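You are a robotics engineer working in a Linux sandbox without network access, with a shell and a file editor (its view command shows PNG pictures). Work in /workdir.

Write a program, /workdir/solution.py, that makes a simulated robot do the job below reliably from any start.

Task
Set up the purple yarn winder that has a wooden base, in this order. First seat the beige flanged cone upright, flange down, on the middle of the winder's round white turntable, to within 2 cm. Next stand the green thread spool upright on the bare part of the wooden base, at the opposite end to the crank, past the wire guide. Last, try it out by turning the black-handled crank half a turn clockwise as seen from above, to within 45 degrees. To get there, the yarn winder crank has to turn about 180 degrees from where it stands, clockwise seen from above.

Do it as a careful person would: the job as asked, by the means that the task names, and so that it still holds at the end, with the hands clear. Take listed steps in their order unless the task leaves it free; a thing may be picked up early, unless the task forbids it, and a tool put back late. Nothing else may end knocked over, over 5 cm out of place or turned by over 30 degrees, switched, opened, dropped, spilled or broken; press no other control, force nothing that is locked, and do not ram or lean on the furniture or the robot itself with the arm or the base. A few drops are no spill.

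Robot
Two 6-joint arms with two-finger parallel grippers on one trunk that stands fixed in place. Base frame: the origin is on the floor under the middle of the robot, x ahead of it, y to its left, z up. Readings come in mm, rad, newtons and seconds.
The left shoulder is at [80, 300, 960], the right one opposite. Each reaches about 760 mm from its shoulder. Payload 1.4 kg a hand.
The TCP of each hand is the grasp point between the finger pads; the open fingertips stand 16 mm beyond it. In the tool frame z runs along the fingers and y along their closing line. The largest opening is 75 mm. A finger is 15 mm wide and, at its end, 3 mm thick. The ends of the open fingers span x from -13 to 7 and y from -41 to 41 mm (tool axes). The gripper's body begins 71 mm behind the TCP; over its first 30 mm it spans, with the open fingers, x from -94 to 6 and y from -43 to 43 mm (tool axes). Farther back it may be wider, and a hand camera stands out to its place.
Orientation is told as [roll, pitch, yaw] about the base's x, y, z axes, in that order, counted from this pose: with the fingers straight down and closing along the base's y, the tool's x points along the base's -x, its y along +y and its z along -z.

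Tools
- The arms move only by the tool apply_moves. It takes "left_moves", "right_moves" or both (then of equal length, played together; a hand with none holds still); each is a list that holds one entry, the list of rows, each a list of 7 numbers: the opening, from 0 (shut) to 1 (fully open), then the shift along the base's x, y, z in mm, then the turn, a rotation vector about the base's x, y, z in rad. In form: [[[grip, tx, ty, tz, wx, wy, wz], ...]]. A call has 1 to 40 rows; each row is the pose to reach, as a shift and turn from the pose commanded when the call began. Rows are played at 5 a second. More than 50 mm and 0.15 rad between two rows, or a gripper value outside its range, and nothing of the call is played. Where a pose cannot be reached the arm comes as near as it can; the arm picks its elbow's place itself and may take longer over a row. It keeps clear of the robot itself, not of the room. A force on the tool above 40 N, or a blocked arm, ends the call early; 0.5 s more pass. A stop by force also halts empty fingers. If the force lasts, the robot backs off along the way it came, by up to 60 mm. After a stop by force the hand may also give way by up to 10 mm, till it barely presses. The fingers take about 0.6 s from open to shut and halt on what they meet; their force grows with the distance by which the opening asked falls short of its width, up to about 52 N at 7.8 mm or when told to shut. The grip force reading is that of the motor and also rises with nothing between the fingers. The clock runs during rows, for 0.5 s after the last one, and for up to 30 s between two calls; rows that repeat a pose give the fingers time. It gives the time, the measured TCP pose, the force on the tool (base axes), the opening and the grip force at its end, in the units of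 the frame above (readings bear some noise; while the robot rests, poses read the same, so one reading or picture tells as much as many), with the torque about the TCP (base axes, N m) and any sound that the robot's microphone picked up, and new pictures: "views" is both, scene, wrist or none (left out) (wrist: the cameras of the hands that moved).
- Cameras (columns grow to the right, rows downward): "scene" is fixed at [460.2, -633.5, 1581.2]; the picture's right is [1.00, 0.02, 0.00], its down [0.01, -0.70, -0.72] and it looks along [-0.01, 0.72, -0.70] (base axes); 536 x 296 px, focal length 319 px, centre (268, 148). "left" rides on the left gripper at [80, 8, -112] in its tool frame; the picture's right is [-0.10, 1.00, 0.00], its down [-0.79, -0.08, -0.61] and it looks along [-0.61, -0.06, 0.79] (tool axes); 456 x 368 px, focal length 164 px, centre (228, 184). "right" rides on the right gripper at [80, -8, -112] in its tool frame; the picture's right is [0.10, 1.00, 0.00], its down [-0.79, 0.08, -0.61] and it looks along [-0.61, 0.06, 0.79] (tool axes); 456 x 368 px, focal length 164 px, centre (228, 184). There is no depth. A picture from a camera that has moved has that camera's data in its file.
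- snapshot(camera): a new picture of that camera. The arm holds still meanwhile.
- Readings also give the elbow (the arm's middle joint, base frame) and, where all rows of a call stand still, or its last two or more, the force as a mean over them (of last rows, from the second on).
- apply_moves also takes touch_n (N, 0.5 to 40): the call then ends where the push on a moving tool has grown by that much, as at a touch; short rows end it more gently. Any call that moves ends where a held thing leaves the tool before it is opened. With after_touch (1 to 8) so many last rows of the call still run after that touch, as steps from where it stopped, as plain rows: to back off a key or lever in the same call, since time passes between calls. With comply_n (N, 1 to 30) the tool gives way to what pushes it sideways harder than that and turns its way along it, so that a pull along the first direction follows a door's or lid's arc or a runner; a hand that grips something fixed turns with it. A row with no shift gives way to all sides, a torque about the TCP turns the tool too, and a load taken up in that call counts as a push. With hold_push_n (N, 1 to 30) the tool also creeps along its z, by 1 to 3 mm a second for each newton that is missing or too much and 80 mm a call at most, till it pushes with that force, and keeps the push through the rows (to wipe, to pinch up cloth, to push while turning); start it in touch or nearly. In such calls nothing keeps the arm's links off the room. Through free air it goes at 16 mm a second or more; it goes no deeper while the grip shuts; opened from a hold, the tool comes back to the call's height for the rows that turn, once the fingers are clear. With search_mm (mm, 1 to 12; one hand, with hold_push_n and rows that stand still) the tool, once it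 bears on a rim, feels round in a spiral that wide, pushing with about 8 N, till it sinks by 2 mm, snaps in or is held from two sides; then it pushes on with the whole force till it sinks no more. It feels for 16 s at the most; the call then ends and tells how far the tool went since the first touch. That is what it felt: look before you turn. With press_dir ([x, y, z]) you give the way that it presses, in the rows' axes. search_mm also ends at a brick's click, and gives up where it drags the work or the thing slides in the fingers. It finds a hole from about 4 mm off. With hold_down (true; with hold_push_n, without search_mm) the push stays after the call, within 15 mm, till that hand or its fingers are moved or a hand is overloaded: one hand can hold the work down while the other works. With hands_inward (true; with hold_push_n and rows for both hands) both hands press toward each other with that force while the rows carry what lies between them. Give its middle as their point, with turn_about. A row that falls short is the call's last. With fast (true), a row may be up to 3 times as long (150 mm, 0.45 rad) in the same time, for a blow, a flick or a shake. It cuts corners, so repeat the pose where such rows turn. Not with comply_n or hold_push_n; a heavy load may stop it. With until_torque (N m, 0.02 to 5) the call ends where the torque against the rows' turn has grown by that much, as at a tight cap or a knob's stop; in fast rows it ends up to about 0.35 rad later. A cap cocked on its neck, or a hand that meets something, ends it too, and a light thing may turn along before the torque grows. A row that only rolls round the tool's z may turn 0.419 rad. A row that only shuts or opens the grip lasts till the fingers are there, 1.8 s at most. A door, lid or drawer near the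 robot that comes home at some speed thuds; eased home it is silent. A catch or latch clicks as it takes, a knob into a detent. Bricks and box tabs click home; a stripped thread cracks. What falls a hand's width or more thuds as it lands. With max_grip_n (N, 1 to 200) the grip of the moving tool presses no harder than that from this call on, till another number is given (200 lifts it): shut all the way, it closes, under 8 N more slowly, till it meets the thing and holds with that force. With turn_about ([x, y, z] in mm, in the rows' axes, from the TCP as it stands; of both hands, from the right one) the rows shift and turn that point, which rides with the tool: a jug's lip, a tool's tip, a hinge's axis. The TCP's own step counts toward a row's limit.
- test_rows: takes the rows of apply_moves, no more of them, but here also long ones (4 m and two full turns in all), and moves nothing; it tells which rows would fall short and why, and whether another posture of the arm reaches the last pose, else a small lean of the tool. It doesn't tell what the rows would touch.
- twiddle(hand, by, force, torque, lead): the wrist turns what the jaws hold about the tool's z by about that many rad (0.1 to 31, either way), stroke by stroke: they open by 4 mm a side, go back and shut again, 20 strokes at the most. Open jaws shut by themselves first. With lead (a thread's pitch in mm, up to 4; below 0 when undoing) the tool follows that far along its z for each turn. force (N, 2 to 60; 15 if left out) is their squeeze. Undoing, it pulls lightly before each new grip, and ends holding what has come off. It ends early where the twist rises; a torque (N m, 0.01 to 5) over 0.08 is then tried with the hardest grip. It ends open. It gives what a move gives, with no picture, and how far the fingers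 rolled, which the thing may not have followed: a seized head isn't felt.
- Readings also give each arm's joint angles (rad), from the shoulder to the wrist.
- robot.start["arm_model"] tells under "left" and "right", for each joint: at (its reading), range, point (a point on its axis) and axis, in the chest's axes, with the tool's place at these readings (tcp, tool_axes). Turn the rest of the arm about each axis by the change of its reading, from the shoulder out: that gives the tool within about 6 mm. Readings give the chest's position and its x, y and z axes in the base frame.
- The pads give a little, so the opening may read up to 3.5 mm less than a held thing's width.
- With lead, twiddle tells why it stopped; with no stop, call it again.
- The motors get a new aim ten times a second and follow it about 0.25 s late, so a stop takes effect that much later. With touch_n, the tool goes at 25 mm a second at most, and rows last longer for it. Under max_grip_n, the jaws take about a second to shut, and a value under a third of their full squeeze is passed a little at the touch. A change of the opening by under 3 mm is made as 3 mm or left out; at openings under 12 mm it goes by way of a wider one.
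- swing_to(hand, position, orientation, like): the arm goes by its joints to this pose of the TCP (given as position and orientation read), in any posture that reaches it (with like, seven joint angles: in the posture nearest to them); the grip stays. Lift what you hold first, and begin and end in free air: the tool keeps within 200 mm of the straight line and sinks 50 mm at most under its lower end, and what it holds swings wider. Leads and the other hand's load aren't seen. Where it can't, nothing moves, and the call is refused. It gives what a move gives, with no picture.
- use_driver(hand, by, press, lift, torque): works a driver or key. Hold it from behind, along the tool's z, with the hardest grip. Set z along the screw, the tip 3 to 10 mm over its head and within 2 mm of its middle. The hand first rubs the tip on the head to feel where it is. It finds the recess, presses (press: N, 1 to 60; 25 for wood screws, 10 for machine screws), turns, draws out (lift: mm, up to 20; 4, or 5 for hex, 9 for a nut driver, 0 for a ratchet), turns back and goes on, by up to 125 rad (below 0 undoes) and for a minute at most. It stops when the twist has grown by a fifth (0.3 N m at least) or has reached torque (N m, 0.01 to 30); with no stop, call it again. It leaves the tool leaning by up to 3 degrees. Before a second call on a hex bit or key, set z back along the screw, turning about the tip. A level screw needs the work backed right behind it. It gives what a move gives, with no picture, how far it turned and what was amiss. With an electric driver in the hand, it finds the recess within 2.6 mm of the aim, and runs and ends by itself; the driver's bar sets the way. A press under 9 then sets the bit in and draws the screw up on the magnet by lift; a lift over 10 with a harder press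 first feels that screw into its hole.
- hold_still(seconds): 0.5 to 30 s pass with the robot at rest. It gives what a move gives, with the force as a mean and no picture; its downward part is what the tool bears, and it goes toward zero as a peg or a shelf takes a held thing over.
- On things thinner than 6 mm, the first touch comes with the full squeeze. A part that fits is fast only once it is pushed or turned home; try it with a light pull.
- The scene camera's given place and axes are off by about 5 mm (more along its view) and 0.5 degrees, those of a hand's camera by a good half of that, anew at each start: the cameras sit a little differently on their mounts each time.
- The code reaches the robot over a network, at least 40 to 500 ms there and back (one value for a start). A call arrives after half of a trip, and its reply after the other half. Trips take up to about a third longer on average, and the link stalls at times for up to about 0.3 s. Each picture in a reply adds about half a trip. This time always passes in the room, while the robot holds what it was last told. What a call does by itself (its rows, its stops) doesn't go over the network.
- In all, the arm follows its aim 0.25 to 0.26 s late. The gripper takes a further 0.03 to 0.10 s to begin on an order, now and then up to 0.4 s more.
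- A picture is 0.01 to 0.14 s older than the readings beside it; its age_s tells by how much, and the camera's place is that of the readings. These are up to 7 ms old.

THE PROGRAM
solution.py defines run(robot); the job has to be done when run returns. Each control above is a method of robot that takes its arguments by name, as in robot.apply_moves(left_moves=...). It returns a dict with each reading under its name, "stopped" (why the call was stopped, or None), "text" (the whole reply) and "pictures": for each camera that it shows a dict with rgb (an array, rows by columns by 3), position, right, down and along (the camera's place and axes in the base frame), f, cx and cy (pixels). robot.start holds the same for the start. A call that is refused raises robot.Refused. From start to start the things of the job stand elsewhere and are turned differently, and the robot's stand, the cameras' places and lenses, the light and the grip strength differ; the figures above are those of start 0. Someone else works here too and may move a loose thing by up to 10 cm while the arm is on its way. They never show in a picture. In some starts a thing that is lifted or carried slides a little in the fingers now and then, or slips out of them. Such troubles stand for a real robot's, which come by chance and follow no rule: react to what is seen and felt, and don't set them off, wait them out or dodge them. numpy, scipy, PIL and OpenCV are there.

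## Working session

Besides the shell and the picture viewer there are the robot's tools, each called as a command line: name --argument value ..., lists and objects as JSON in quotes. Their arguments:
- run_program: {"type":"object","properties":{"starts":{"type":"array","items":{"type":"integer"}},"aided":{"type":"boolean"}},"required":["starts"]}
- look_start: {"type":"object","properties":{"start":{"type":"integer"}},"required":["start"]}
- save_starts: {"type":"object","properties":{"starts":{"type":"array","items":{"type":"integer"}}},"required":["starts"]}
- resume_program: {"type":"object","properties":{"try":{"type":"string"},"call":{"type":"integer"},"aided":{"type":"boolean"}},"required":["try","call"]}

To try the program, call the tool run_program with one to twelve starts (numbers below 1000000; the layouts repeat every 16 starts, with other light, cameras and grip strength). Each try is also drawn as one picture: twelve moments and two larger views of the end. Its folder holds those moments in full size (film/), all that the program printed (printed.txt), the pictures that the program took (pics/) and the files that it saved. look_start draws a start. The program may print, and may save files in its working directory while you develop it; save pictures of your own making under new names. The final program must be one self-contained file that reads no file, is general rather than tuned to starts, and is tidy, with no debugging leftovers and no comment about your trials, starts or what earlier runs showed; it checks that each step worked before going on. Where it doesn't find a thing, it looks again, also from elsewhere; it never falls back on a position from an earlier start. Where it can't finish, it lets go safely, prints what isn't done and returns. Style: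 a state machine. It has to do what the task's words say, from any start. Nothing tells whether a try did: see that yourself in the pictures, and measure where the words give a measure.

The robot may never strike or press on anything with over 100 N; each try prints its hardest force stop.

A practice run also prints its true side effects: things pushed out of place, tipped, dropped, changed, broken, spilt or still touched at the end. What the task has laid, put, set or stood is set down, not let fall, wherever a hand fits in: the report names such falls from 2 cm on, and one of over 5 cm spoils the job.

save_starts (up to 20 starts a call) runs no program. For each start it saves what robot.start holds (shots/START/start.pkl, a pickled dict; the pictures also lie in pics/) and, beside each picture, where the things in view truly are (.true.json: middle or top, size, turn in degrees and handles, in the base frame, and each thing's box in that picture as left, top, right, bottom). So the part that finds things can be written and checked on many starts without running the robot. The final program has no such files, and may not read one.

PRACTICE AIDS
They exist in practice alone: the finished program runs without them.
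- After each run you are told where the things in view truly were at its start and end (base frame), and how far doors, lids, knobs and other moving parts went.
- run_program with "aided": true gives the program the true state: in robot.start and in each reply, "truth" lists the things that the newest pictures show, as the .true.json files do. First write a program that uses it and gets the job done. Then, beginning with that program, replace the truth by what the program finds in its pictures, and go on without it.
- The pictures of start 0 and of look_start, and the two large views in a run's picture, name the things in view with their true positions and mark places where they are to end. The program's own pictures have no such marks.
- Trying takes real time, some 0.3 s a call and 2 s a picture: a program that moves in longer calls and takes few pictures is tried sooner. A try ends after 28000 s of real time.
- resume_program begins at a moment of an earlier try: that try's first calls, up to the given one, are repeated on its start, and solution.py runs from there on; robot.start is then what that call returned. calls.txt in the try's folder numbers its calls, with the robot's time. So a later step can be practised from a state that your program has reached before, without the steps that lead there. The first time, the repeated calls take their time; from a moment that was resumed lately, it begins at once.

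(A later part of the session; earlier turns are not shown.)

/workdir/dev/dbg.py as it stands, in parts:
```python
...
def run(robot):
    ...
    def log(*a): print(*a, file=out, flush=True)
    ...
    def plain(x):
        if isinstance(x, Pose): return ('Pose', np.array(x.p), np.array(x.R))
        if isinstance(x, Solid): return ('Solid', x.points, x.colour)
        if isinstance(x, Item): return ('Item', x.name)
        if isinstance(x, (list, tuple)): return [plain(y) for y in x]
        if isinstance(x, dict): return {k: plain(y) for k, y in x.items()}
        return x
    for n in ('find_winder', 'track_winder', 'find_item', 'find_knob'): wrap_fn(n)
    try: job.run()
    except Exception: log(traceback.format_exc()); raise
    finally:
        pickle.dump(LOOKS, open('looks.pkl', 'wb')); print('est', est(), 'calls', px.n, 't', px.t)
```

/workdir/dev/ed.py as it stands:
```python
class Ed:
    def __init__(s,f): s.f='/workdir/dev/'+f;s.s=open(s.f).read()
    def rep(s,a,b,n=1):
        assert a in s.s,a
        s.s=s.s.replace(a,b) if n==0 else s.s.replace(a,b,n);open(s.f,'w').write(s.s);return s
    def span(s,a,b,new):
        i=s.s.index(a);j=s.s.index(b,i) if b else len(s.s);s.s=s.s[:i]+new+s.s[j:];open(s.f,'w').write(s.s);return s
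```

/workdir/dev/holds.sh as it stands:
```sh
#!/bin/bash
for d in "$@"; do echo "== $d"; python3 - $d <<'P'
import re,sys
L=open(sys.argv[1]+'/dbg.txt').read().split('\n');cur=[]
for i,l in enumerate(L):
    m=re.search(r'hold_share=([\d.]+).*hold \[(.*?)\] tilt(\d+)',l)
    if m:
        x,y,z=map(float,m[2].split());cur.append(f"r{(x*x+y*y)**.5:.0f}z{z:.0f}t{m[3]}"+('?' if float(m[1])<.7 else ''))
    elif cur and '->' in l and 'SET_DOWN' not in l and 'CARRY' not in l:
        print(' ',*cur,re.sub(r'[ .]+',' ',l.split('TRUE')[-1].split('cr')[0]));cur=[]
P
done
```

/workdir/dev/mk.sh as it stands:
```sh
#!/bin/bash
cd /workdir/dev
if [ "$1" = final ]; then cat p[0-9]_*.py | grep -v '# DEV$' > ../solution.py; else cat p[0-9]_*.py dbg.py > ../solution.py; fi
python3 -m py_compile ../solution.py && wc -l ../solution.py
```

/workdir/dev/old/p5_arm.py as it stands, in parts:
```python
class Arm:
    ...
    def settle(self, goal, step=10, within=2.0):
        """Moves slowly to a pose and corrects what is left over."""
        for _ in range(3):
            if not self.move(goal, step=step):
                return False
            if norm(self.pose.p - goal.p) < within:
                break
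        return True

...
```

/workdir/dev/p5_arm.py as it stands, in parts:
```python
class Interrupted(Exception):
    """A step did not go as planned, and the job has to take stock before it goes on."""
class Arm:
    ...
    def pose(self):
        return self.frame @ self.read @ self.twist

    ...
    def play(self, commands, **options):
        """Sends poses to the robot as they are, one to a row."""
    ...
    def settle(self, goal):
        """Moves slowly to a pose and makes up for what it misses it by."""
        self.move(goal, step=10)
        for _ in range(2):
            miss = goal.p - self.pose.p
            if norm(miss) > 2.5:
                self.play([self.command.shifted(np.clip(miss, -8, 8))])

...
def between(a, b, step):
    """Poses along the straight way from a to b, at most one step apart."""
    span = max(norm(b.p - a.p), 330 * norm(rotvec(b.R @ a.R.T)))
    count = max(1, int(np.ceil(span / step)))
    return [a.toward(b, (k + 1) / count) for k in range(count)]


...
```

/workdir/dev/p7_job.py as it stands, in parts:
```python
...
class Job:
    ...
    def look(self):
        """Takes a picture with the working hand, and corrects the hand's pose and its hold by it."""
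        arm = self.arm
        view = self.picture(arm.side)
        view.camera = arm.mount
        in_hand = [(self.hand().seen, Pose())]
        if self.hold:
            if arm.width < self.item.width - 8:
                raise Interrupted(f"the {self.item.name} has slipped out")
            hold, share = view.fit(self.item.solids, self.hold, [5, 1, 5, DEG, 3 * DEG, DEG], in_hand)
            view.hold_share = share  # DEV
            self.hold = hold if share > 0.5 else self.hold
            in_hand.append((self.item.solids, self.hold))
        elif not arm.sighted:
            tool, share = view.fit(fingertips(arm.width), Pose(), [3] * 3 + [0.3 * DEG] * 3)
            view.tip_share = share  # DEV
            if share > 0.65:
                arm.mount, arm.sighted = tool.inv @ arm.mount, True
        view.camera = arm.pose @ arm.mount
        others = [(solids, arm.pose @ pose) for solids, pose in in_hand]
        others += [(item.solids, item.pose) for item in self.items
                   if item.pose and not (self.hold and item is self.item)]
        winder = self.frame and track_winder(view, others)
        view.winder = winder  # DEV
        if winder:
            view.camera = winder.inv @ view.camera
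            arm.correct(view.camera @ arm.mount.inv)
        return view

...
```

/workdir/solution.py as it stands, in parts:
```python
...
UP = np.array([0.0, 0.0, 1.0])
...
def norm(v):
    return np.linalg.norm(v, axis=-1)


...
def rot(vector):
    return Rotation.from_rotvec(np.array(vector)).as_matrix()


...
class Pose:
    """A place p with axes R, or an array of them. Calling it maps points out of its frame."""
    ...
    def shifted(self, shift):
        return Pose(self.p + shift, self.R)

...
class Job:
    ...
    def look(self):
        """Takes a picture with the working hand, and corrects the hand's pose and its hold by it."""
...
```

run_program --starts '[29,30,31,32,36,39,40,41]' --aided true

```text
start 29: the program ran to its end; ended at 160 s after 116 calls; force stops 0; side effects: none; picture: runs/014_start29/film.png
truly, at the start (base frame, mm): yarn cone middle [565.0, -249.0, 906.0], turned -152.0 degrees; yarn winder spindle top [655.0, 40.0, 939.0], turned 174.0 degrees; thread spool middle [661.0, -281.0, 899.0], turned 99.0 degrees; yarn winder's yarn stand top [642.0, -84.0, 887.0], turned 174.0 degrees; yarn winder crank middle [633.0, 138.0, 955.0], turned to -0.0 degrees (shut 0.0, open 360.0); tumble dryer start button middle [519.0, -317.0, 751.0], slid to -0.0 (shut 0.0, open 2.0); tumble dryer program dial middle [536.0, -58.0, 767.0], turned to -0.0 degrees (shut 0.0, open 315.0); washing machine soap drawer middle [602.0, -526.0, 760.0], slid to 0.0 (shut 0.0, open 200.0); tumble dryer water tank middle [636.0, 117.0, 759.0], slid to 0.0 (shut 0.0, open 200.0); stain brush middle [593.0, -591.0, 888.0], turned -96.0 degrees; yarn winder middle [653.0, 25.0, 943.0], turned 174.0 degrees; yarn winder spindle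 middle [655.0, 40.0, 936.0], turned to -0.0 degrees (shut 0.0, open 360.0); flannel middle [769.0, 406.0, 874.0], its own corners [[918.0, 525.0, 874.0], [659.0, 554.0, 874.0], [627.0, 294.0, 874.0], [885.0, 264.0, 874.0]], 100% lying open; washing machine program dial middle [494.0, -696.0, 767.0], turned to -0.0 degrees (shut 0.0, open 315.0)
truly, at the end (base frame, mm): yarn cone middle [654.0, 43.0, 974.0], turned -127.0 degrees; yarn winder spindle top [655.0, 40.0, 939.0], turned 174.0 degrees; thread spool middle [643.0, -88.0, 915.0], turned 139.0 degrees; yarn winder's yarn stand top [642.0, -84.0, 887.0], turned 174.0 degrees; yarn winder crank middle [633.0, 138.0, 955.0], turned to -0.0 degrees (shut 0.0, open 360.0); stain brush middle [593.0, -591.0, 888.0], turned -96.0 degrees; tumble dryer start button middle [519.0, -317.0, 751.0], slid to -0.0 (shut 0.0, open 2.0); washing machine soap drawer middle [602.0, -526.0, 760.0], slid to 0.0 (shut 0.0, open 200.0); tumble dryer power button middle [529.0, -213.0, 751.0], slid to -0.0 (shut 0.0, open 2.0); washing machine program dial middle [494.0, -696.0, 767.0], turned to -0.0 degrees (shut 0.0, open 315.0); sponge middle [578.0, -740.0, 887.0]; flannel middle [769.0, 406.0, 874.0], its own corners [[918.0, 525.0, 874.0], [659.0, 554.0, 874.0], [627.0, 294.0, 874.0], [885.0, 264.0, 874.0]], 100% lying open
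truly, parts that move: yarn winder crank turns from 0 (shut) to 360 (open) degrees: -0 at the start, -0 to -0 on the way, -0 at the end; tumble dryer start button slides from 0 (shut) to 2 (open) mm: -0 at the start, -0 to -0 on the way, -0 at the end; tumble dryer program dial turns from 0 (shut) to 315 (open) degrees: -0 at the start, -0 to -0 on the way, -0 at the end; washing machine soap drawer slides from 0 (shut) to 200 (open) mm: 0 at the start, 0 to 0 on the way, 0 at the end; tumble dryer water tank slides from 0 (shut) to 200 (open) mm: 0 at the start, 0 to 0 on the way, 0 at the end; yarn winder spindle turns from 0 (shut) to 360 (open) degrees: -0 at the start, -0 to -0 on the way, -0 at the end; washing machine program dial turns from 0 (shut) to 315 (open) degrees: -0 at the start, -0 to -0 on the way, -0 at the end; tumble dryer power button slides from 0 (shut) to 2 (open) mm: -0 at the start, -0 to -0 on the way, -0 at the end
survey: tried too often
Not done: the crank has not made its half turn
est [-1. 18. 68.]t0 [   2. -113.   16.]t0 cr1 calls 116 t 160.0

start 30: the program ran to its end; ended at 179 s after 101 calls; force stops 0; side effects: none; picture: runs/014_start30/film.png
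truly, at the start (base frame, mm): yarn cone middle [524.0, -197.0, 923.0], turned -62.0 degrees; yarn winder spindle top [627.0, 116.0, 956.0], turned -180.0 degrees; thread spool middle [672.0, -117.0, 916.0], turned -49.0 degrees; yarn winder's yarn stand top [627.0, -9.0, 904.0], turned -180.0 degrees; yarn winder crank middle [596.0, 211.0, 973.0], turned to -0.0 degrees (shut 0.0, open 360.0); tumble dryer start button middle [528.0, -258.0, 769.0], slid to -0.0 (shut 0.0, open 2.0); tumble dryer power button middle [527.0, -153.0, 769.0], slid to -0.0 (shut 0.0, open 2.0); tumble dryer water tank middle [601.0, 186.0, 777.0], slid to 0.0 (shut 0.0, open 200.0); yarn winder middle [627.0, 101.0, 960.0], turned -180.0 degrees; yarn winder spindle middle [627.0, 116.0, 953.0], turned to -0.0 degrees (shut 0.0, open 360.0); washing machine soap drawer middle [632.0, -457.0, 778.0], slid to 0.0 (shut 0.0, open 200.0); stain brush middle [629.0, -522.0, 905.0], turned -90.0 degrees; tumble dryer program dial middle [519.0, 2.0, 785.0], turned to -0.0 degrees (shut 0.0, open 315.0); flannel middle [704.0, 487.0, 891.0], its own corners [[840.0, 621.0, 891.0], [580.0, 624.0, 891.0], [573.0, 361.0, 891.0], [834.0, 358.0, 891.0]], 100% lying open; washing machine program dial middle [541.0, -638.0, 785.0], turned to -0.0 degrees (shut 0.0, open 315.0); bar of laundry soap middle [789.0, -509.0, 902.0], turned -90.0 degrees
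truly, at the end (base frame, mm): yarn cone middle [626.0, 118.0, 991.0], turned -49.0 degrees; yarn winder spindle top [627.0, 116.0, 956.0], turned -180.0 degrees; thread spool middle [627.0, -15.0, 932.0], turned -25.0 degrees; yarn winder's yarn stand top [627.0, -9.0, 904.0], turned -180.0 degrees; yarn winder crank middle [596.0, 211.0, 973.0], turned to -0.0 degrees (shut 0.0, open 360.0); stain brush middle [629.0, -522.0, 905.0], turned -90.0 degrees; tumble dryer start button middle [528.0, -258.0, 769.0], slid to -0.0 (shut 0.0, open 2.0); flannel middle [704.0, 487.0, 891.0], its own corners [[840.0, 621.0, 891.0], [580.0, 624.0, 891.0], [573.0, 361.0, 891.0], [834.0, 358.0, 891.0]], 100% lying open; washing machine soap drawer middle [632.0, -457.0, 778.0], slid to 0.0 (shut 0.0, open 200.0); washing machine program dial middle [541.0, -638.0, 785.0], turned to -0.0 degrees (shut 0.0, open 315.0); sponge middle [630.0, -672.0, 905.0]; yarn winder spindle middle [627.0, 116.0, 953.0], turned to -0.0 degrees (shut 0.0, open 360.0); tumble dryer power button middle [527.0, -153.0, 769.0], slid to -0.0 (shut 0.0, open 2.0); yarn winder middle [627.0, 101.0, 960.0], turned -180.0 degrees
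truly, parts that move: yarn winder crank turns from 0 (shut) to 360 (open) degrees: -0 at the start, -0 to -0 on the way, -0 at the end; tumble dryer start button slides from 0 (shut) to 2 (open) mm: -0 at the start, -0 to -0 on the way, -0 at the end; tumble dryer power button slides from 0 (shut) to 2 (open) mm: -0 at the start, -0 to -0 on the way, -0 at the end; tumble dryer water tank slides from 0 (shut) to 200 (open) mm: 0 at the start, 0 to 0 on the way, 0 at the end; yarn winder spindle turns from 0 (shut) to 360 (open) degrees: -0 at the start, -0 to -0 on the way, -0 at the end; washing machine soap drawer slides from 0 (shut) to 200 (open) mm: 0 at the start, 0 to 0 on the way, 0 at the end; tumble dryer program dial turns from 0 (shut) to 315 (open) degrees: -0 at the start, -0 to -0 on the way, -0 at the end; washing machine program dial turns from 0 (shut) to 315 (open) degrees: -0 at the start, -0 to -0 on the way, -0 at the end
survey: tried too often
Not done: the spool is not in place; the crank has not made its half turn
est [ 0. 16. 68.]t0 [  48. -217.    0.]t0 cr-0 calls 101 t 178.4

start 31: the program ran to its end; ended at 166 s after 100 calls; force stops 0; side effects: none; picture: runs/014_start31/film.png
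truly, at the start (base frame, mm): yarn cone middle [666.0, -47.0, 924.0], turned -119.0 degrees; yarn winder spindle top [647.0, 190.0, 957.0], turned -176.0 degrees; thread spool middle [747.0, -250.0, 917.0], turned 166.0 degrees; yarn winder's yarn stand top [655.0, 66.0, 905.0], turned -176.0 degrees; yarn winder crank middle [610.0, 283.0, 974.0], turned to -0.0 degrees (shut 0.0, open 360.0); tumble dryer start button middle [570.0, -183.0, 770.0], slid to -0.0 (shut 0.0, open 2.0); tumble dryer water tank middle [617.0, 264.0, 778.0], slid to 0.0 (shut 0.0, open 200.0); yarn winder middle [648.0, 175.0, 961.0], turned -176.0 degrees; yarn winder spindle middle [647.0, 190.0, 954.0], turned to -0.0 degrees (shut 0.0, open 360.0); tumble dryer program dial middle [546.0, 76.0, 786.0], turned to -0.0 degrees (shut 0.0, open 315.0); tumble dryer power button middle [564.0, -79.0, 770.0], slid to -0.0 (shut 0.0, open 2.0); washing machine soap drawer middle [686.0, -376.0, 779.0], slid to 0.0 (shut 0.0, open 200.0); stain brush middle [687.0, -441.0, 906.0], turned -86.0 degrees; washing machine program dial middle [606.0, -562.0, 786.0], turned to -0.0 degrees (shut 0.0, open 315.0); flannel middle [702.0, 570.0, 892.0], its own corners [[829.0, 712.0, 892.0], [569.0, 699.0, 892.0], [579.0, 437.0, 892.0], [839.0, 449.0, 892.0]], 100% lying open; sponge middle [697.0, -591.0, 906.0]
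truly, at the end (base frame, mm): yarn cone middle [651.0, 191.0, 992.0], turned -108.0 degrees; yarn winder spindle top [647.0, 190.0, 957.0], turned -177.0 degrees; thread spool middle [654.0, 61.0, 933.0], turned -162.0 degrees; yarn winder's yarn stand top [655.0, 66.0, 905.0], turned -176.0 degrees; yarn winder crank middle [610.0, 283.0, 974.0], turned to 0.2 degrees (shut 0.0, open 360.0); stain brush middle [687.0, -441.0, 906.0], turned -86.0 degrees; yarn winder spindle middle [647.0, 190.0, 954.0], turned to 0.5 degrees (shut 0.0, open 360.0); yarn winder middle [648.0, 175.0, 961.0], turned -176.0 degrees; washing machine program dial middle [606.0, -562.0, 786.0], turned to -0.0 degrees (shut 0.0, open 315.0); flannel middle [702.0, 570.0, 892.0], its own corners [[829.0, 712.0, 892.0], [569.0, 699.0, 892.0], [579.0, 437.0, 892.0], [839.0, 449.0, 892.0]], 100% lying open; sponge middle [697.0, -591.0, 906.0]; tumble dryer start button middle [570.0, -183.0, 770.0], slid to -0.0 (shut 0.0, open 2.0); washing machine soap drawer middle [686.0, -376.0, 779.0], slid to 0.0 (shut 0.0, open 200.0)
truly, parts that move: yarn winder crank turns from 0 (shut) to 360 (open) degrees: -0 at the start, -0 to 0.2 on the way, 0.2 at the end; tumble dryer start button slides from 0 (shut) to 2 (open) mm: -0 at the start, -0 to -0 on the way, -0 at the end; tumble dryer water tank slides from 0 (shut) to 200 (open) mm: 0 at the start, 0 to 0 on the way, 0 at the end; yarn winder spindle turns from 0 (shut) to 360 (open) degrees: -0 at the start, -0 to 0.5 on the way, 0.5 at the end; tumble dryer program dial turns from 0 (shut) to 315 (open) degrees: -0 at the start, -0 to -0 on the way, -0 at the end; tumble dryer power button slides from 0 (shut) to 2 (open) mm: -0 at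 the start, -0 to -0 on the way, -0 at the end; washing machine soap drawer slides from 0 (shut) to 200 (open) mm: 0 at the start, 0 to 0 on the way, 0 at the end; washing machine program dial turns from 0 (shut) to 315 (open) degrees: -0 at the start, -0 to -0 on the way, -0 at the end
survey: tried too often
Not done: the spool is not in place; the crank has not made its half turn
est [ 7. 13. 68.]t0 [  75. -432.    0.]t0 cr-1 calls 100 t 165.7

start 32: the program ran to its end; ended at 172 s after 112 calls; force stops 0; side effects: none; picture: runs/014_start32/film.png
truly, at the start (base frame, mm): yarn cone middle [562.0, -293.0, 906.0], turned -40.0 degrees; yarn winder spindle top [611.0, 79.0, 939.0], turned 178.0 degrees; thread spool middle [607.0, -194.0, 899.0], turned -57.0 degrees; yarn winder's yarn stand top [607.0, -46.0, 887.0], turned 178.0 degrees; yarn winder crank middle [583.0, 175.0, 955.0], turned to -0.0 degrees (shut 0.0, open 360.0); tumble dryer start button middle [500.0, -281.0, 751.0], slid to -0.0 (shut 0.0, open 2.0); tumble dryer power button middle [503.0, -176.0, 751.0], slid to -0.0 (shut 0.0, open 2.0); tumble dryer water tank middle [588.0, 160.0, 759.0], slid to 0.0 (shut 0.0, open 200.0); washing machine soap drawer middle [597.0, -483.0, 760.0], slid to 0.0 (shut 0.0, open 200.0); yarn winder middle [611.0, 64.0, 942.0], turned 178.0 degrees; yarn winder spindle middle [611.0, 79.0, 936.0], turned to -0.0 degrees (shut 0.0, open 360.0); stain brush middle [592.0, -549.0, 888.0], turned -92.0 degrees; tumble dryer program dial middle [500.0, -20.0, 767.0], turned to -0.0 degrees (shut 0.0, open 315.0); flannel middle [702.0, 457.0, 874.0], its own corners [[842.0, 587.0, 874.0], [582.0, 598.0, 874.0], [567.0,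 336.0, 874.0], [827.0, 324.0, 874.0]], 100% lying open; washing machine program dial middle [500.0, -661.0, 767.0], turned to -0.0 degrees (shut 0.0, open 315.0); bar of laundry soap middle [752.0, -550.0, 885.0], turned -92.0 degrees
truly, at the end (base frame, mm): yarn cone middle [609.0, 83.0, 974.0], turned -4.0 degrees; yarn winder spindle top [611.0, 79.0, 939.0], turned 178.0 degrees; thread spool middle [606.0, -51.0, 915.0], turned -24.0 degrees; yarn winder's yarn stand top [607.0, -46.0, 887.0], turned 178.0 degrees; yarn winder crank middle [583.0, 175.0, 955.0], turned to -0.0 degrees (shut 0.0, open 360.0); stain brush middle [592.0, -549.0, 888.0], turned -92.0 degrees; flannel middle [702.0, 457.0, 874.0], its own corners [[842.0, 587.0, 874.0], [582.0, 598.0, 874.0], [567.0, 336.0, 874.0], [827.0, 324.0, 874.0]], 100% lying open; washing machine soap drawer middle [597.0, -483.0, 760.0], slid to 0.0 (shut 0.0, open 200.0); sponge middle [587.0, -698.0, 887.0]; washing machine program dial middle [500.0, -661.0, 767.0], turned to -0.0 degrees (shut 0.0, open 315.0); yarn winder spindle middle [611.0, 79.0, 936.0], turned to -0.0 degrees (shut 0.0, open 360.0); yarn winder middle [611.0, 64.0, 942.0], turned 178.0 degrees; bar of laundry soap middle [752.0, -550.0, 885.0], turned -92.0 degrees
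truly, parts that move: yarn winder crank turns from 0 (shut) to 360 (open) degrees: -0 at the start, -0 to -0 on the way, -0 at the end; tumble dryer start button slides from 0 (shut) to 2 (open) mm: -0 at the start, -0 to -0 on the way, -0 at the end; tumble dryer power button slides from 0 (shut) to 2 (open) mm: -0 at the start, -0 to -0 on the way, -0 at the end; tumble dryer water tank slides from 0 (shut) to 200 (open) mm: 0 at the start, 0 to 0 on the way, 0 at the end; washing machine soap drawer slides from 0 (shut) to 200 (open) mm: 0 at the start, 0 to 0 on the way, 0 at the end; yarn winder spindle turns from 0 (shut) to 360 (open) degrees: -0 at the start, -0 to -0 on the way, -0 at the end; tumble dryer program dial turns from 0 (shut) to 315 (open) degrees: -0 at the start, -0 to -0 on the way, -0 at the end; washing machine program dial turns from 0 (shut) to 315 (open) degrees: -0 at the start, -0 to -0 on the way, -0 at the end
survey: tried too often
Not done: the crank has not made its half turn
est [ 0. 16. 68.]t0 [   3. -111.   16.]t0 cr-1 calls 112 t 171.7

start 36: the program ran to its end; ended at 119 s after 81 calls; force stops 0; side effects: none; picture: runs/014_start36/film.png
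truly, at the start (base frame, mm): yarn cone middle [174.0, -627.0, 907.0], turned 16.0 degrees; yarn winder spindle top [497.0, -385.0, 940.0], turned 134.0 degrees; thread spool middle [334.0, -725.0, 900.0], turned 88.0 degrees; yarn winder's yarn stand top [407.0, -472.0, 888.0], turned 134.0 degrees; yarn winder crank middle [544.0, -297.0, 957.0], turned to -0.0 degrees (shut 0.0, open 360.0); stain brush middle [38.0, -828.0, 889.0], turned -136.0 degrees; bar of laundry soap middle [158.0, -934.0, 886.0], turned -136.0 degrees; sponge middle [-70.0, -932.0, 889.0]
truly, at the end (base frame, mm): yarn cone middle [495.0, -384.0, 975.0], turned 92.0 degrees; yarn winder spindle top [497.0, -385.0, 940.0], turned 134.0 degrees; thread spool middle [405.0, -474.0, 916.0], turned 152.0 degrees; yarn winder's yarn stand top [407.0, -472.0, 888.0], turned 134.0 degrees; yarn winder crank middle [544.0, -297.0, 957.0], turned to 0.0 degrees (shut 0.0, open 360.0); stain brush middle [38.0, -828.0, 889.0], turned -136.0 degrees; washing machine soap drawer middle [87.0, -784.0, 762.0], slid to 0.0 (shut 0.0, open 200.0); bar of laundry soap middle [158.0, -934.0, 886.0], turned -136.0 degrees; sponge middle [-70.0, -932.0, 889.0]
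truly, parts that move: yarn winder crank turns from 0 (shut) to 360 (open) degrees: -0 at the start, -0 to -0 on the way, 0 at the end; yarn winder spindle turns from 0 (shut) to 360 (open) degrees: -0 at the start, -0 to -0 on the way, 0 at the end; tumble dryer water tank slides from 0 (shut) to 200 (open) mm: 0 at the start, 0 to 0 on the way, 0 at the end; washing machine soap drawer slides from 0 (shut) to 200 (open) mm: 0 at the start, 0 to 0 on the way, 0 at the end; washing machine program dial turns from 0 (shut) to 315 (open) degrees: -0 at the start, -0 to -0 on the way, -0 at the end; stain spray trigger turns from 0 (shut) to 20 (open) degrees: -0 at the start, -0 to -0 on the way, -0 at the end
survey: tried too often
Not done: the crank has not made its half turn
est [-1. 15. 68.]t0 [   3. -109.   16.]t0 cr1 calls 81 t 118.7

start 39: the program ran to its end; ended at 152 s after 114 calls; force stops 0; side effects: none; picture: runs/014_start39/film.png
truly, at the start (base frame, mm): yarn cone middle [554.0, -315.0, 916.0], turned -145.0 degrees; yarn winder spindle top [604.0, 97.0, 949.0], turned -177.0 degrees; thread spool middle [617.0, -203.0, 909.0], turned 27.0 degrees; yarn winder's yarn stand top [612.0, -28.0, 897.0], turned -177.0 degrees; yarn winder crank middle [568.0, 190.0, 966.0], turned to -0.0 degrees (shut 0.0, open 360.0); tumble dryer start button middle [525.0, -268.0, 762.0], slid to -0.0 (shut 0.0, open 2.0); tumble dryer power button middle [519.0, -163.0, 762.0], slid to -0.0 (shut 0.0, open 2.0); tumble dryer water tank middle [574.0, 179.0, 769.0], slid to 0.0 (shut 0.0, open 200.0); yarn winder middle [605.0, 82.0, 953.0], turned -177.0 degrees; yarn winder spindle middle [604.0, 97.0, 946.0], turned to -0.0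 degrees (shut 0.0, open 360.0); washing machine soap drawer middle [640.0, -461.0, 771.0], slid to 0.0 (shut 0.0, open 200.0); flannel middle [660.0, 485.0, 884.0], its own corners [[788.0, 626.0, 884.0], [528.0, 615.0, 884.0], [537.0, 352.0, 884.0], [797.0, 363.0, 884.0]], 100% lying open; tumble dryer program dial middle [502.0, -9.0, 778.0], turned to -0.0 degrees (shut 0.0, open 315.0); stain brush middle [641.0, -527.0, 898.0], turned -87.0 degrees; washing machine program dial middle [560.0, -647.0, 778.0], turned to -0.0 degrees (shut 0.0, open 315.0); laundry chest duster drawer middle [706.0, 559.0, 679.0], slid to 0.0 (shut 0.0, open 394.0)
truly, at the end (base frame, mm): yarn cone middle [604.0, 100.0, 984.0], turned -125.0 degrees; yarn winder spindle top [604.0, 97.0, 949.0], turned -177.0 degrees; thread spool middle [610.0, -31.0, 925.0], turned 65.0 degrees; yarn winder's yarn stand top [612.0, -28.0, 897.0], turned -177.0 degrees; yarn winder crank middle [568.0, 190.0, 966.0], turned to 0.0 degrees (shut 0.0, open 360.0); stain brush middle [641.0, -527.0, 898.0], turned -87.0 degrees; flannel middle [660.0, 485.0, 884.0], its own corners [[788.0, 626.0, 884.0], [528.0, 615.0, 884.0], [537.0, 352.0, 884.0], [797.0, 363.0, 884.0]], 100% lying open; tumble dryer start button middle [525.0, -268.0, 762.0], slid to -0.0 (shut 0.0, open 2.0); washing machine soap drawer middle [640.0, -461.0, 771.0], slid to 0.0 (shut 0.0, open 200.0); tumble dryer power button middle [519.0, -163.0, 762.0], slid to -0.0 (shut 0.0, open 2.0); washing machine program dial middle [560.0, -647.0, 778.0], turned to -0.0 degrees (shut 0.0, open 315.0); yarn winder spindle middle [604.0, 97.0, 946.0], turned to 0.1 degrees (shut 0.0, open 360.0); yarn winder middle [605.0, 82.0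, 953.0], turned -177.0 degrees; sponge middle [650.0, -676.0, 897.0]
truly, parts that move: yarn winder crank turns from 0 (shut) to 360 (open) degrees: -0 at the start, -0 to -0 on the way, 0 at the end; tumble dryer start button slides from 0 (shut) to 2 (open) mm: -0 at the start, -0 to -0 on the way, -0 at the end; tumble dryer power button slides from 0 (shut) to 2 (open) mm: -0 at the start, -0 to -0 on the way, -0 at the end; tumble dryer water tank slides from 0 (shut) to 200 (open) mm: 0 at the start, 0 to 0 on the way, 0 at the end; yarn winder spindle turns from 0 (shut) to 360 (open) degrees: -0 at the start, -0 to 0.1 on the way, 0.1 at the end; washing machine soap drawer slides from 0 (shut) to 200 (open) mm: 0 at the start, 0 to 0 on the way, 0 at the end; tumble dryer program dial turns from 0 (shut) to 315 (open) degrees: -0 at the start, -0 to -0 on the way, -0 at the end; washing machine program dial turns from 0 (shut) to 315 (open) degrees: -0 at the start, -0 to -0 on the way, -0 at the end
survey: tried too often
Not done: the crank has not made its half turn
est [-0. 17. 68.]t0 [   0. -112.   16.]t0 cr5 calls 114 t 151.9

start 40: the program ran to its end; ended at 204 s after 115 calls; force stops 0; side effects: none; picture: runs/014_start40/film.png
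truly, at the start (base frame, mm): yarn cone middle [629.0, -213.0, 917.0], turned 3.0 degrees; yarn winder spindle top [652.0, 145.0, 950.0], turned -176.0 degrees; thread spool middle [722.0, -147.0, 910.0], turned 81.0 degrees; yarn winder's yarn stand top [661.0, 20.0, 898.0], turned -176.0 degrees; yarn winder crank middle [615.0, 237.0, 966.0], turned to -0.0 degrees (shut 0.0, open 360.0); tumble dryer start button middle [579.0, -251.0, 762.0], slid to -0.0 (shut 0.0, open 2.0); tumble dryer power button middle [572.0, -146.0, 762.0], slid to -0.0 (shut 0.0, open 2.0); tumble dryer water tank middle [623.0, 196.0, 770.0], slid to 0.0 (shut 0.0, open 200.0); yarn winder middle [653.0, 130.0, 954.0], turned -176.0 degrees; yarn winder spindle middle [652.0, 145.0, 947.0], turned to -0.0 degrees (shut 0.0, open 360.0); tumble dryer program dial middle [553.0, 8.0, 778.0], turned to -0.0 degrees (shut 0.0, open 315.0); washing machine soap drawer middle [697.0, -443.0, 771.0], slid to 0.0 (shut 0.0, open 200.0); flannel middle [706.0, 503.0, 885.0], its own corners [[832.0, 646.0, 885.0], [572.0, 631.0, 885.0], [584.0, 369.0, 885.0], [844.0, 383.0, 885.0]], 100% lying open; stain brush middle [698.0, -509.0, 899.0], turned -86.0 degrees; washing machine program dial middle [618.0, -629.0, 778.0], turned to -0.0 degrees (shut 0.0, open 315.0)
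truly, at the end (base frame, mm): yarn cone middle [651.0, 144.0, 985.0], turned 12.0 degrees; yarn winder spindle top [652.0, 145.0, 950.0], turned -176.0 degrees; thread spool middle [659.0, 16.0, 926.0], turned 101.0 degrees; yarn winder's yarn stand top [661.0, 20.0, 898.0], turned -176.0 degrees; yarn winder crank middle [615.0, 237.0, 966.0], turned to -0.0 degrees (shut 0.0, open 360.0); stain brush middle [698.0, -509.0, 899.0], turned -86.0 degrees; flannel middle [706.0, 503.0, 885.0], its own corners [[832.0, 646.0, 885.0], [572.0, 631.0, 885.0], [584.0, 369.0, 885.0], [844.0, 383.0, 885.0]], 100% lying open; tumble dryer start button middle [579.0, -251.0, 762.0], slid to -0.0 (shut 0.0, open 2.0); yarn winder spindle middle [652.0, 145.0, 947.0], turned to -0.0 degrees (shut 0.0, open 360.0); yarn winder middle [653.0, 130.0, 954.0], turned -176.0 degrees; washing machine program dial middle [618.0, -629.0, 778.0], turned to -0.0 degrees (shut 0.0, open 315.0); washing machine soap drawer middle [697.0, -443.0, 771.0], slid to 0.0 (shut 0.0, open 200.0); tumble dryer power button middle [572.0, -146.0, 762.0], slid to -0.0 (shut 0.0, open 2.0)
truly, parts that move: yarn winder crank turns from 0 (shut) to 360 (open) degrees: -0 at the start, -0 to -0 on the way, -0 at the end; tumble dryer start button slides from 0 (shut) to 2 (open) mm: -0 at the start, -0 to -0 on the way, -0 at the end; tumble dryer power button slides from 0 (shut) to 2 (open) mm: -0 at the start, -0 to -0 on the way, -0 at the end; tumble dryer water tank slides from 0 (shut) to 200 (open) mm: 0 at the start, 0 to 0 on the way, 0 at the end; yarn winder spindle turns from 0 (shut) to 360 (open) degrees: -0 at the start, -0 to -0 on the way, -0 at the end; tumble dryer program dial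 turns from 0 (shut) to 315 (open) degrees: -0 at the start, -0 to -0 on the way, -0 at the end; washing machine soap drawer slides from 0 (shut) to 200 (open) mm: 0 at the start, 0 to 0 on the way, 0 at the end; washing machine program dial turns from 0 (shut) to 315 (open) degrees: -0 at the start, -0 to -0 on the way, -0 at the end
survey: tried too often
Not done: the crank has not made its half turn
est [ 0. 14. 68.]t0 [  -0. -113.   16.]t0 cr-0 calls 115 t 203.9

start 41: the program ran to its end; ended at 141 s after 82 calls; force stops 0; side effects: none; picture: runs/014_start41/film.png
truly, at the start (base frame, mm): yarn cone middle [370.0, -506.0, 921.0], turned 127.0 degrees; yarn winder spindle top [583.0, -341.0, 954.0], turned 139.0 degrees; thread spool middle [340.0, -638.0, 914.0], turned 10.0 degrees; yarn winder's yarn stand top [501.0, -435.0, 902.0], turned 139.0 degrees; yarn winder crank middle [622.0, -249.0, 970.0], turned to -0.0 degrees (shut 0.0, open 360.0); tumble dryer start button middle [252.0, -570.0, 766.0], slid to -0.0 (shut 0.0, open 2.0); tumble dryer power button middle [321.0, -491.0, 766.0], slid to -0.0 (shut 0.0, open 2.0); washing machine soap drawer middle [200.0, -789.0, 775.0], slid to 0.0 (shut 0.0, open 200.0)
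truly, at the end (base frame, mm): yarn cone middle [582.0, -339.0, 989.0], turned 159.0 degrees; yarn winder spindle top [583.0, -341.0, 954.0], turned 139.0 degrees; thread spool middle [497.0, -439.0, 930.0], turned 67.0 degrees; yarn winder's yarn stand top [501.0, -435.0, 902.0], turned 139.0 degrees; yarn winder crank middle [622.0, -249.0, 970.0], turned to 0.2 degrees (shut 0.0, open 360.0); stain brush middle [155.0, -837.0, 903.0], turned -131.0 degrees; washing machine soap drawer middle [200.0, -789.0, 775.0], slid to 0.0 (shut 0.0, open 200.0); bar of laundry soap middle [296.0, -918.0, 900.0], turned -131.0 degrees; sponge middle [57.0, -950.0, 902.0]; washing machine program dial middle [13.0, -866.0, 782.0], turned to -0.0 degrees (shut 0.0, open 315.0)
truly, parts that move: yarn winder crank turns from 0 (shut) to 360 (open) degrees: -0 at the start, -0 to 0.2 on the way, 0.2 at the end; tumble dryer start button slides from 0 (shut) to 2 (open) mm: -0 at the start, -0 to -0 on the way, -0 at the end; tumble dryer power button slides from 0 (shut) to 2 (open) mm: -0 at the start, -0 to -0 on the way, -0 at the end; washing machine soap drawer slides from 0 (shut) to 200 (open) mm: 0 at the start, 0 to 0 on the way, 0 at the end; yarn winder spindle turns from 0 (shut) to 360 (open) degrees: -0 at the start, -0 to 0.4 on the way, 0.4 at the end; tumble dryer water tank slides from 0 (shut) to 200 (open) mm: 0 at the start, 0 to 0 on the way, 0 at the end; tumble dryer program dial turns from 0 (shut) to 315 (open) degrees: -0 at the start, -0 to -0 on the way, -0 at the end; washing machine program dial turns from 0 (shut) to 315 (open) degrees: -0 at the start, -0 to -0 on the way, -0 at the end
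survey: tried too often
Not done: the crank has not made its half turn
est [-1. 16. 68.]t0 [   3. -111.   16.]t0 cr-1 calls 82 t 140.8
```

```bash
cd /workdir/dev && python3 - <<'E'
from ed import Ed
e=Ed('p7_job.py')
e.rep('''        view.winder = winder  # DEV
''','''        self.winder_seen = bool(winder)
''')
E
./mk.sh; cd ../runs; ../dev/holds.sh 014_* | cut -c1-90; for d in 014_*; do grep find_winder $d/dbg.txt | sed -E 's/.*find_winder//; s/share.*//; s/ +/ /g' | tail -n +2 | tr '\n' ' '; echo; done
```

```text
1244 ../solution.py
== 014_start29
  r4z50t37 r4z49t38 r5z50t38 r6z50t38  [ -50 -201 0 ]t0 [ 38 -304 0 ]t0 
  r5z39t58 r6z39t58 r6z39t58  [-3 15 88 ]t1 [ 38 -304 0 ]t0 
  r5z39t58 r6z39t57 r6z39t57  [-1 18 68 ]t0 [ 38 -304 0 ]t0 
  r1z37t53 r0z37t52 r1z37t52  [-1 18 68 ]t0 [ -1 -115 33 ]t1 
  r1z37t52 r1z36t51 r1z36t51  [-1 18 68 ]t0 [ 1 -114 16 ]t0 
== 014_start30
  r6z50t40 r6z49t41 r5z49t41 r6z49t42  [ -79 -242 0 ]t0 [ 44 -218 0 ]t0 
  r4z52t52 r4z52t53 r4z52t53  [-3 17 85 ]t2 [ 44 -218 0 ]t0 
  r4z52t53 r4z52t52 r6z53t52  [-1 17 68 ]t0 [ 44 -218 0 ]t0 
  r1z38t51 r0z38t51  [-1 17 68 ]t0 [ -3 -118 37 ]t1 
== 014_start31
  r7z51t61 r7z51t61 r7z51t60  [ -58 -205 0 ]t0 [ 72 -431 0 ]t0 
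  r2z46t47 r2z46t47 r2z46t47  [-8 14 88 ]t1 [ 72 -431 0 ]t0 
  r2z46t47 r4z47t47? r2z46t46  [ 4 15 68 ]t0 [ 72 -431 0 ]t0 
  r5z48t60 r4z48t60 r5z48t60  [ 4 15 68 ]t0 [ -3 -116 30 ]t1 
== 014_start32
  r2z53t39 r1z54t38 r1z53t38 r3z53t37  [ -49 -202 0 ]t0 [ 5 -258 0 ]t0 
  r7z50t62 r8z50t63 r6z50t61  [-8 16 84 ]t2 [ 5 -258 0 ]t0 
  r7z50t62 r7z50t62 r6z50t61  [-2 19 68 ]t0 [ 5 -258 0 ]t0 
  r0z39t54 r1z39t53 r1z39t53  [-2 19 68 ]t0 [ -1 -117 33 ]t1 
  r1z39t52 r1z39t52 r1z39t52  [-2 19 68 ]t0 [ -1 -115 16 ]t0 
== 014_start36
  r2z51t32 r1z51t32 r2z51t32  [-2 12 88 ]t1 [ 131 -338 0 ]t0 
  r2z51t32 r2z51t32 r2z51t32  [-2 14 68 ]t0 [ 131 -338 0 ]t0 
  r0z38t52 r0z39t52 r0z39t51  [-2 14 68 ]t0 [ -3 -116 33 ]t1 
  r0z39t51 r0z38t51 r0z38t50  [-2 14 68 ]t0 [ 0 -113 16 ]t0 
== 014_start39
  r5z50t41 r4z50t41 r4z50t41 r1z49t40  [ -49 -242 0 ]t0 [ -5 -285 0 ]t0 
  r2z51t56 r2z51t56 r2z51t56  [-2 15 84 ]t3 [ -5 -285 0 ]t0 
  r2z51t56 r2z51t56 r2z51t56  [-0 18 68 ]t0 [ -5 -285 0 ]t0 
  r3z37t53 r2z37t52 r2z37t52  [-0 18 68 ]t0 [ -4 -114 35 ]t0 
  r2z37t51 r2z37t51 r2z37t51 r1z37t51 r0z37t51 r1z37t50  [-0 18 68 ]t0 [ -2 -113 16 ]t0 
== 014_start40
  r4z49t41 r4z48t42 r4z48t42  [ -50 -242 0 ]t0 [ 49 -281 0 ]t0 
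  r3z48t57 r3z47t58 r3z48t58  [ 0 15 89 ]t3 [ 49 -281 0 ]t0 
  r3z47t58 r3z48t57 r3z48t57  [-1 14 68 ]t0 [ 49 -281 0 ]t0 
  r4z55t58 r4z55t58 r4z55t57  [-1 14 68 ]t0 [ -0 -114 24 ]t1 
  r3z55t57 r3z55t57 r2z54t56 r3z55t57 r3z55t57 r3z54t57  [-1 14 68 ]t0 [ -2 -114 16 ]t0 
== 014_start41
  r2z49t35 r1z48t35 r1z48t35  [-0 11 88 ]t2 [ 11 -369 0 ]t0 
  r1z48t35 r1z48t35 r1z48t34 r0z48t34 r1z48t35 r1z48t34  [-2 16 68 ]t0 [ 11 -369 0 ]t0 
  r1z38t53 r3z38t52 r2z37t51  [-2 16 68 ]t0 [ -2 -115 32 ]t2 
  r1z37t51 r2z37t51 r2z37t51  [-2 16 68 ]t0 [ -1 -115 16 ]t0 
 [ 1.8 -1.8 -3.5]   [-0.4 -0. 0.2]   [-1.5 2. 3.4]   [-0.4 0.1 0.7]   None   [ 3.6 3.8 -1.8]  
 [ 0.3 -0.3 0.6]   [-0.3 0.6 -0.7]   [ 0.3 -0.6 0.7]   [-0.7 1.3 -1.8]   [ 0. 0.1 -0.1]  
 [-0. -0.3 0.2]   [ 0.1 -0.2 0.3]   [-0.2 0.2 -0.2]   [ 0.1 -0.6 0.4]   [ 0.2 -0.1 0.1]  
 [ 0.4 -0.6 1.4]   [-0.7 1.3 -2.9]   [-0.1 0.5 0. ]   [ 0.4 -0.8 0.7]   [-0.4 0.3 -0.8]  
 [-0.3 -1.1 -1.1]   [0.1 0.6 0.6]   [0.1 0.1 0.1]   [-0. -0.1 0.1]   [0.1 0.4 0.3]  
 [ 0.6 3.6 -3. ]   [-0.4 -3.1 2.6]   [-0.1 -0.4 0.6]   None hold [-1.8 -0.5 37.4] tilt52 foot [ -1.6 -111.9 36.2]  [ 3.7 3.6 -1.6] hold_  [-1.9 -3.7 9.8]  
 [-0.3 -0.6 0.9]   [-0.1 -0.4 0.8]   [ 0.4 0.7 -1.2]   None   [ 4.7 4.1 -1.8] hold_  [-2.4 -1.8 9.8]  
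 None   [ 0.5 0.7 -0.4] hold_  [ 0.2 -0.8 3.1]   [-0.7 2.7 -4.8]   [ 0.1 -0.5 0.5]   [-0.1 0.9 -1.1]  
```

```bash
cd /workdir/runs; S='s/array//g; s/ +/ /g; s/\[[^]]*\]t0//g'; grep -A12 '^GRASP' 014_start40/dbg.txt | tail -13 | sed -E "$S" | cut -c1-140;  grep -A11 '^GRASP' 014_start29/dbg.txt | sed -n 14,25p | sed -E "$S" | cut -c1-140; grep -m1 -A10 '^GRASP' 013_start28/dbg.txt | sed -E "$S" | cut -c1-140
```

```text
GRASP
 #73 131.4 right rows8 at [ 46.7 -284.5 44.8] h12 t58 w65.7 F[-9.8, -2.3, -0.8] 
 #74 track_winder (([-0.3, 3.2, 2.3]), ([-0.1, 0.1, 0.3])) share=0.97 
 #74 find_item spool [ 49.8 -281.9 0.6] merit=1.44 share=0.96 
 #75 133.6 right rows2 at [ 43.7 -284.4 38.6] h12 t57 w65.7 F[7.0, 1.6, -0.5] miss[0.5 1.3 5.5] room18
 #76 134.9 right rows2 at [ 42. -283.6 41.7] h12 t57 w65.7 F[-1.9, -1.3, -1.4] miss[2.1 0.4 2.4] room18
 #77 136.2 right rows2 at [ 45. -283.4 53.5] h12 t58 w65.7 F[-4.6, -1.8, -1.3] miss[-0.9 0.3 -9.4] room18
 #78 137.5 right rows2 at [ 45. -283.6 53.5] h12 t58 w65.7 F[-6.6, -1.6, -1.7] 
 #79 141.4 right rows2 at [ 45.1 -283.6 54.6] h12 t58 w26.1 F[-0.9, -0.1, 0.7] 
 -> CARRY   cr-0 TRUE   cr-0.0 W[653. 130. 882.]
CARRY
 #80 142.9 right rows3 at [ 45.1 -284.2 76.8] h12 t58 w26.1 F[-7.1, -1.5, -1.0] 
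 #81 track_winder (([-0.9, -1.3, -2.1]), ([ 0.3, -0. , -0.3])) hold_share=0.96 share=0.88 hold [-3.6 -1. 54.8] tilt58 foot [ 49.3 -283.2 22.
GRASP
 #40 56.5 left rows8 at [ -55. -201.7 51.9] h-40 t61 w66.1 F[-7.9, 6.7, -0.8] 
 #41 track_winder None share=0.40 
 #41 find_item cone [ -48.7 -201.2 0.3] merit=1.21 share=0.40 
 #42 57.8 left rows2 at [ -49.8 -199.8 50.8] h-40 t60 w66.1 F[-7.5, 6.0, -0.2] miss[-0.7 0.1 -2.9] room13
 #43 58.8 left rows2 at [ -49.7 -200.1 50.9] h-40 t60 w66.1 F[1.4, -1.4, 2.4] miss[-0.8 0.4 -3. ] room13
 #44 59.7 left rows2 at [ -51.7 -198.4 37.3] h-40 t59 w66.1 F[3.9, -3.2, 0.9] miss[ 1.2 -1.3 10.6] room13
 #45 60.7 left rows2 at [ -51.7 -198.4 37.2] h-40 t59 w66.1 F[2.8, -2.4, 1.4] 
 #46 64.7 left rows2 at [ -52.2 -199. 39.5] h-40 t59 w26.2 F[2.3, -2.2, 0.9] 
 -> CARRY   cr1 TRUE   cr-0.0 W[653. 25. 871.]
CARRY
 #47 65.9 left rows3 at [ -51.9 -197.5 58.3] h-40 t59 w26.2 F[-6.2, 4.4, -1.3] 
GRASP
 #13 27.5 right rows8 at [ 83.8 -233.3 62.4] h7 t52 w66.0 F[-8.1, -0.3, -0.7] 
 #14 track_winder (([ 0.8, -0.7, 0.4]), ([-0. , 0. , -0.4])) share=0.97 
 #14 find_item cone [ 92.9 -230.8 0.2] merit=1.42 share=0.37 
 #15 29.2 right rows2 at [ 84.6 -232.1 62.7] h8 t52 w66.0 F[-3.4, 0.6, 0.6] miss[-0.6 0. -1.5] room30
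 #16 30.4 right rows2 at [ 84.6 -232.3 62.6] h8 t52 w66.0 F[-4.9, 0.2, -1.7] 
 #17 34.5 right rows2 at [ 84.5 -232.6 62.4] h8 t52 w24.8 F[0.3, 0.1, -0.3] 
 -> CARRY   cr-0 TRUE   cr-0.0 W[631. -25. 871.]
CARRY
 #18 35.9 right rows3 at [ 83. -232.3 77.7] h8 t52 w24.8 F[-4.6, 0.0, -0.8] 
 #19 track_winder (([-0.4, 0.1, 0.2]), ([-0.1, 0.1, 0.1])) hold_share=0.94 share=0.97 hold [-8.1 -1. 63.3] tilt50 foot [ 92.4 -230.9 14.5]
```

```bash
cd /workdir/dev && python3 - <<'E'
from ed import Ed
Ed('p5_arm.py').rep('''        """Moves slowly to a pose and makes up for what it misses it by."""''','''        """Moves slowly to a pose. Only a large miss is made up for, as the joints stick and slip."""''').rep('for _ in range(2):','for _ in range(3):').rep('norm(miss) > 2.5','norm(miss) > 5.5')
d=Ed('dbg.py')
d.rep("    try: job.run()","""    look = job.look; N = Counter()
    def look2():
        if job.hold:
            key = job.item.name + 'RG'[int(job.place.p[2] > 0)]; N[key] += 1; fault = FAULTS.get(f'{key}{N[key]}')
            if fault: log('FAULT', key, fault)
            if fault == 'drop':
                for w in (45, 0): job.arm.opening = w; job.arm.play([job.arm.command] * 2) if w else None
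                job.arm.play(between(job.arm.command, job.arm.command.shifted(35 * UP - 40 * job.arm.command.axis), 20)) if not setattr(job.arm, 'opening', 45) else 0
                job.arm.opening = 0; raise Interrupted('injected drop')
            if fault == 'shift':
                M = Pose([-40, 70, 0], rot(UP * .1)); job.frame = M @ job.frame
                for a in job.arms: a.frame = M @ a.frame
        return look()
    job.look = look2
    try: job.run()""")
Ed('mk.sh').rep("cat p[0-9]_*.py dbg.py > ../solution.py;","(cat p[0-9]_*.py dbg.py; echo \"FAULTS = dict($1)\") > ../solution.py;")
E
./mk.sh "coneR2='drop',spoolG2='drop',coneG2='shift'"
```

```text
1259 ../solution.py
```

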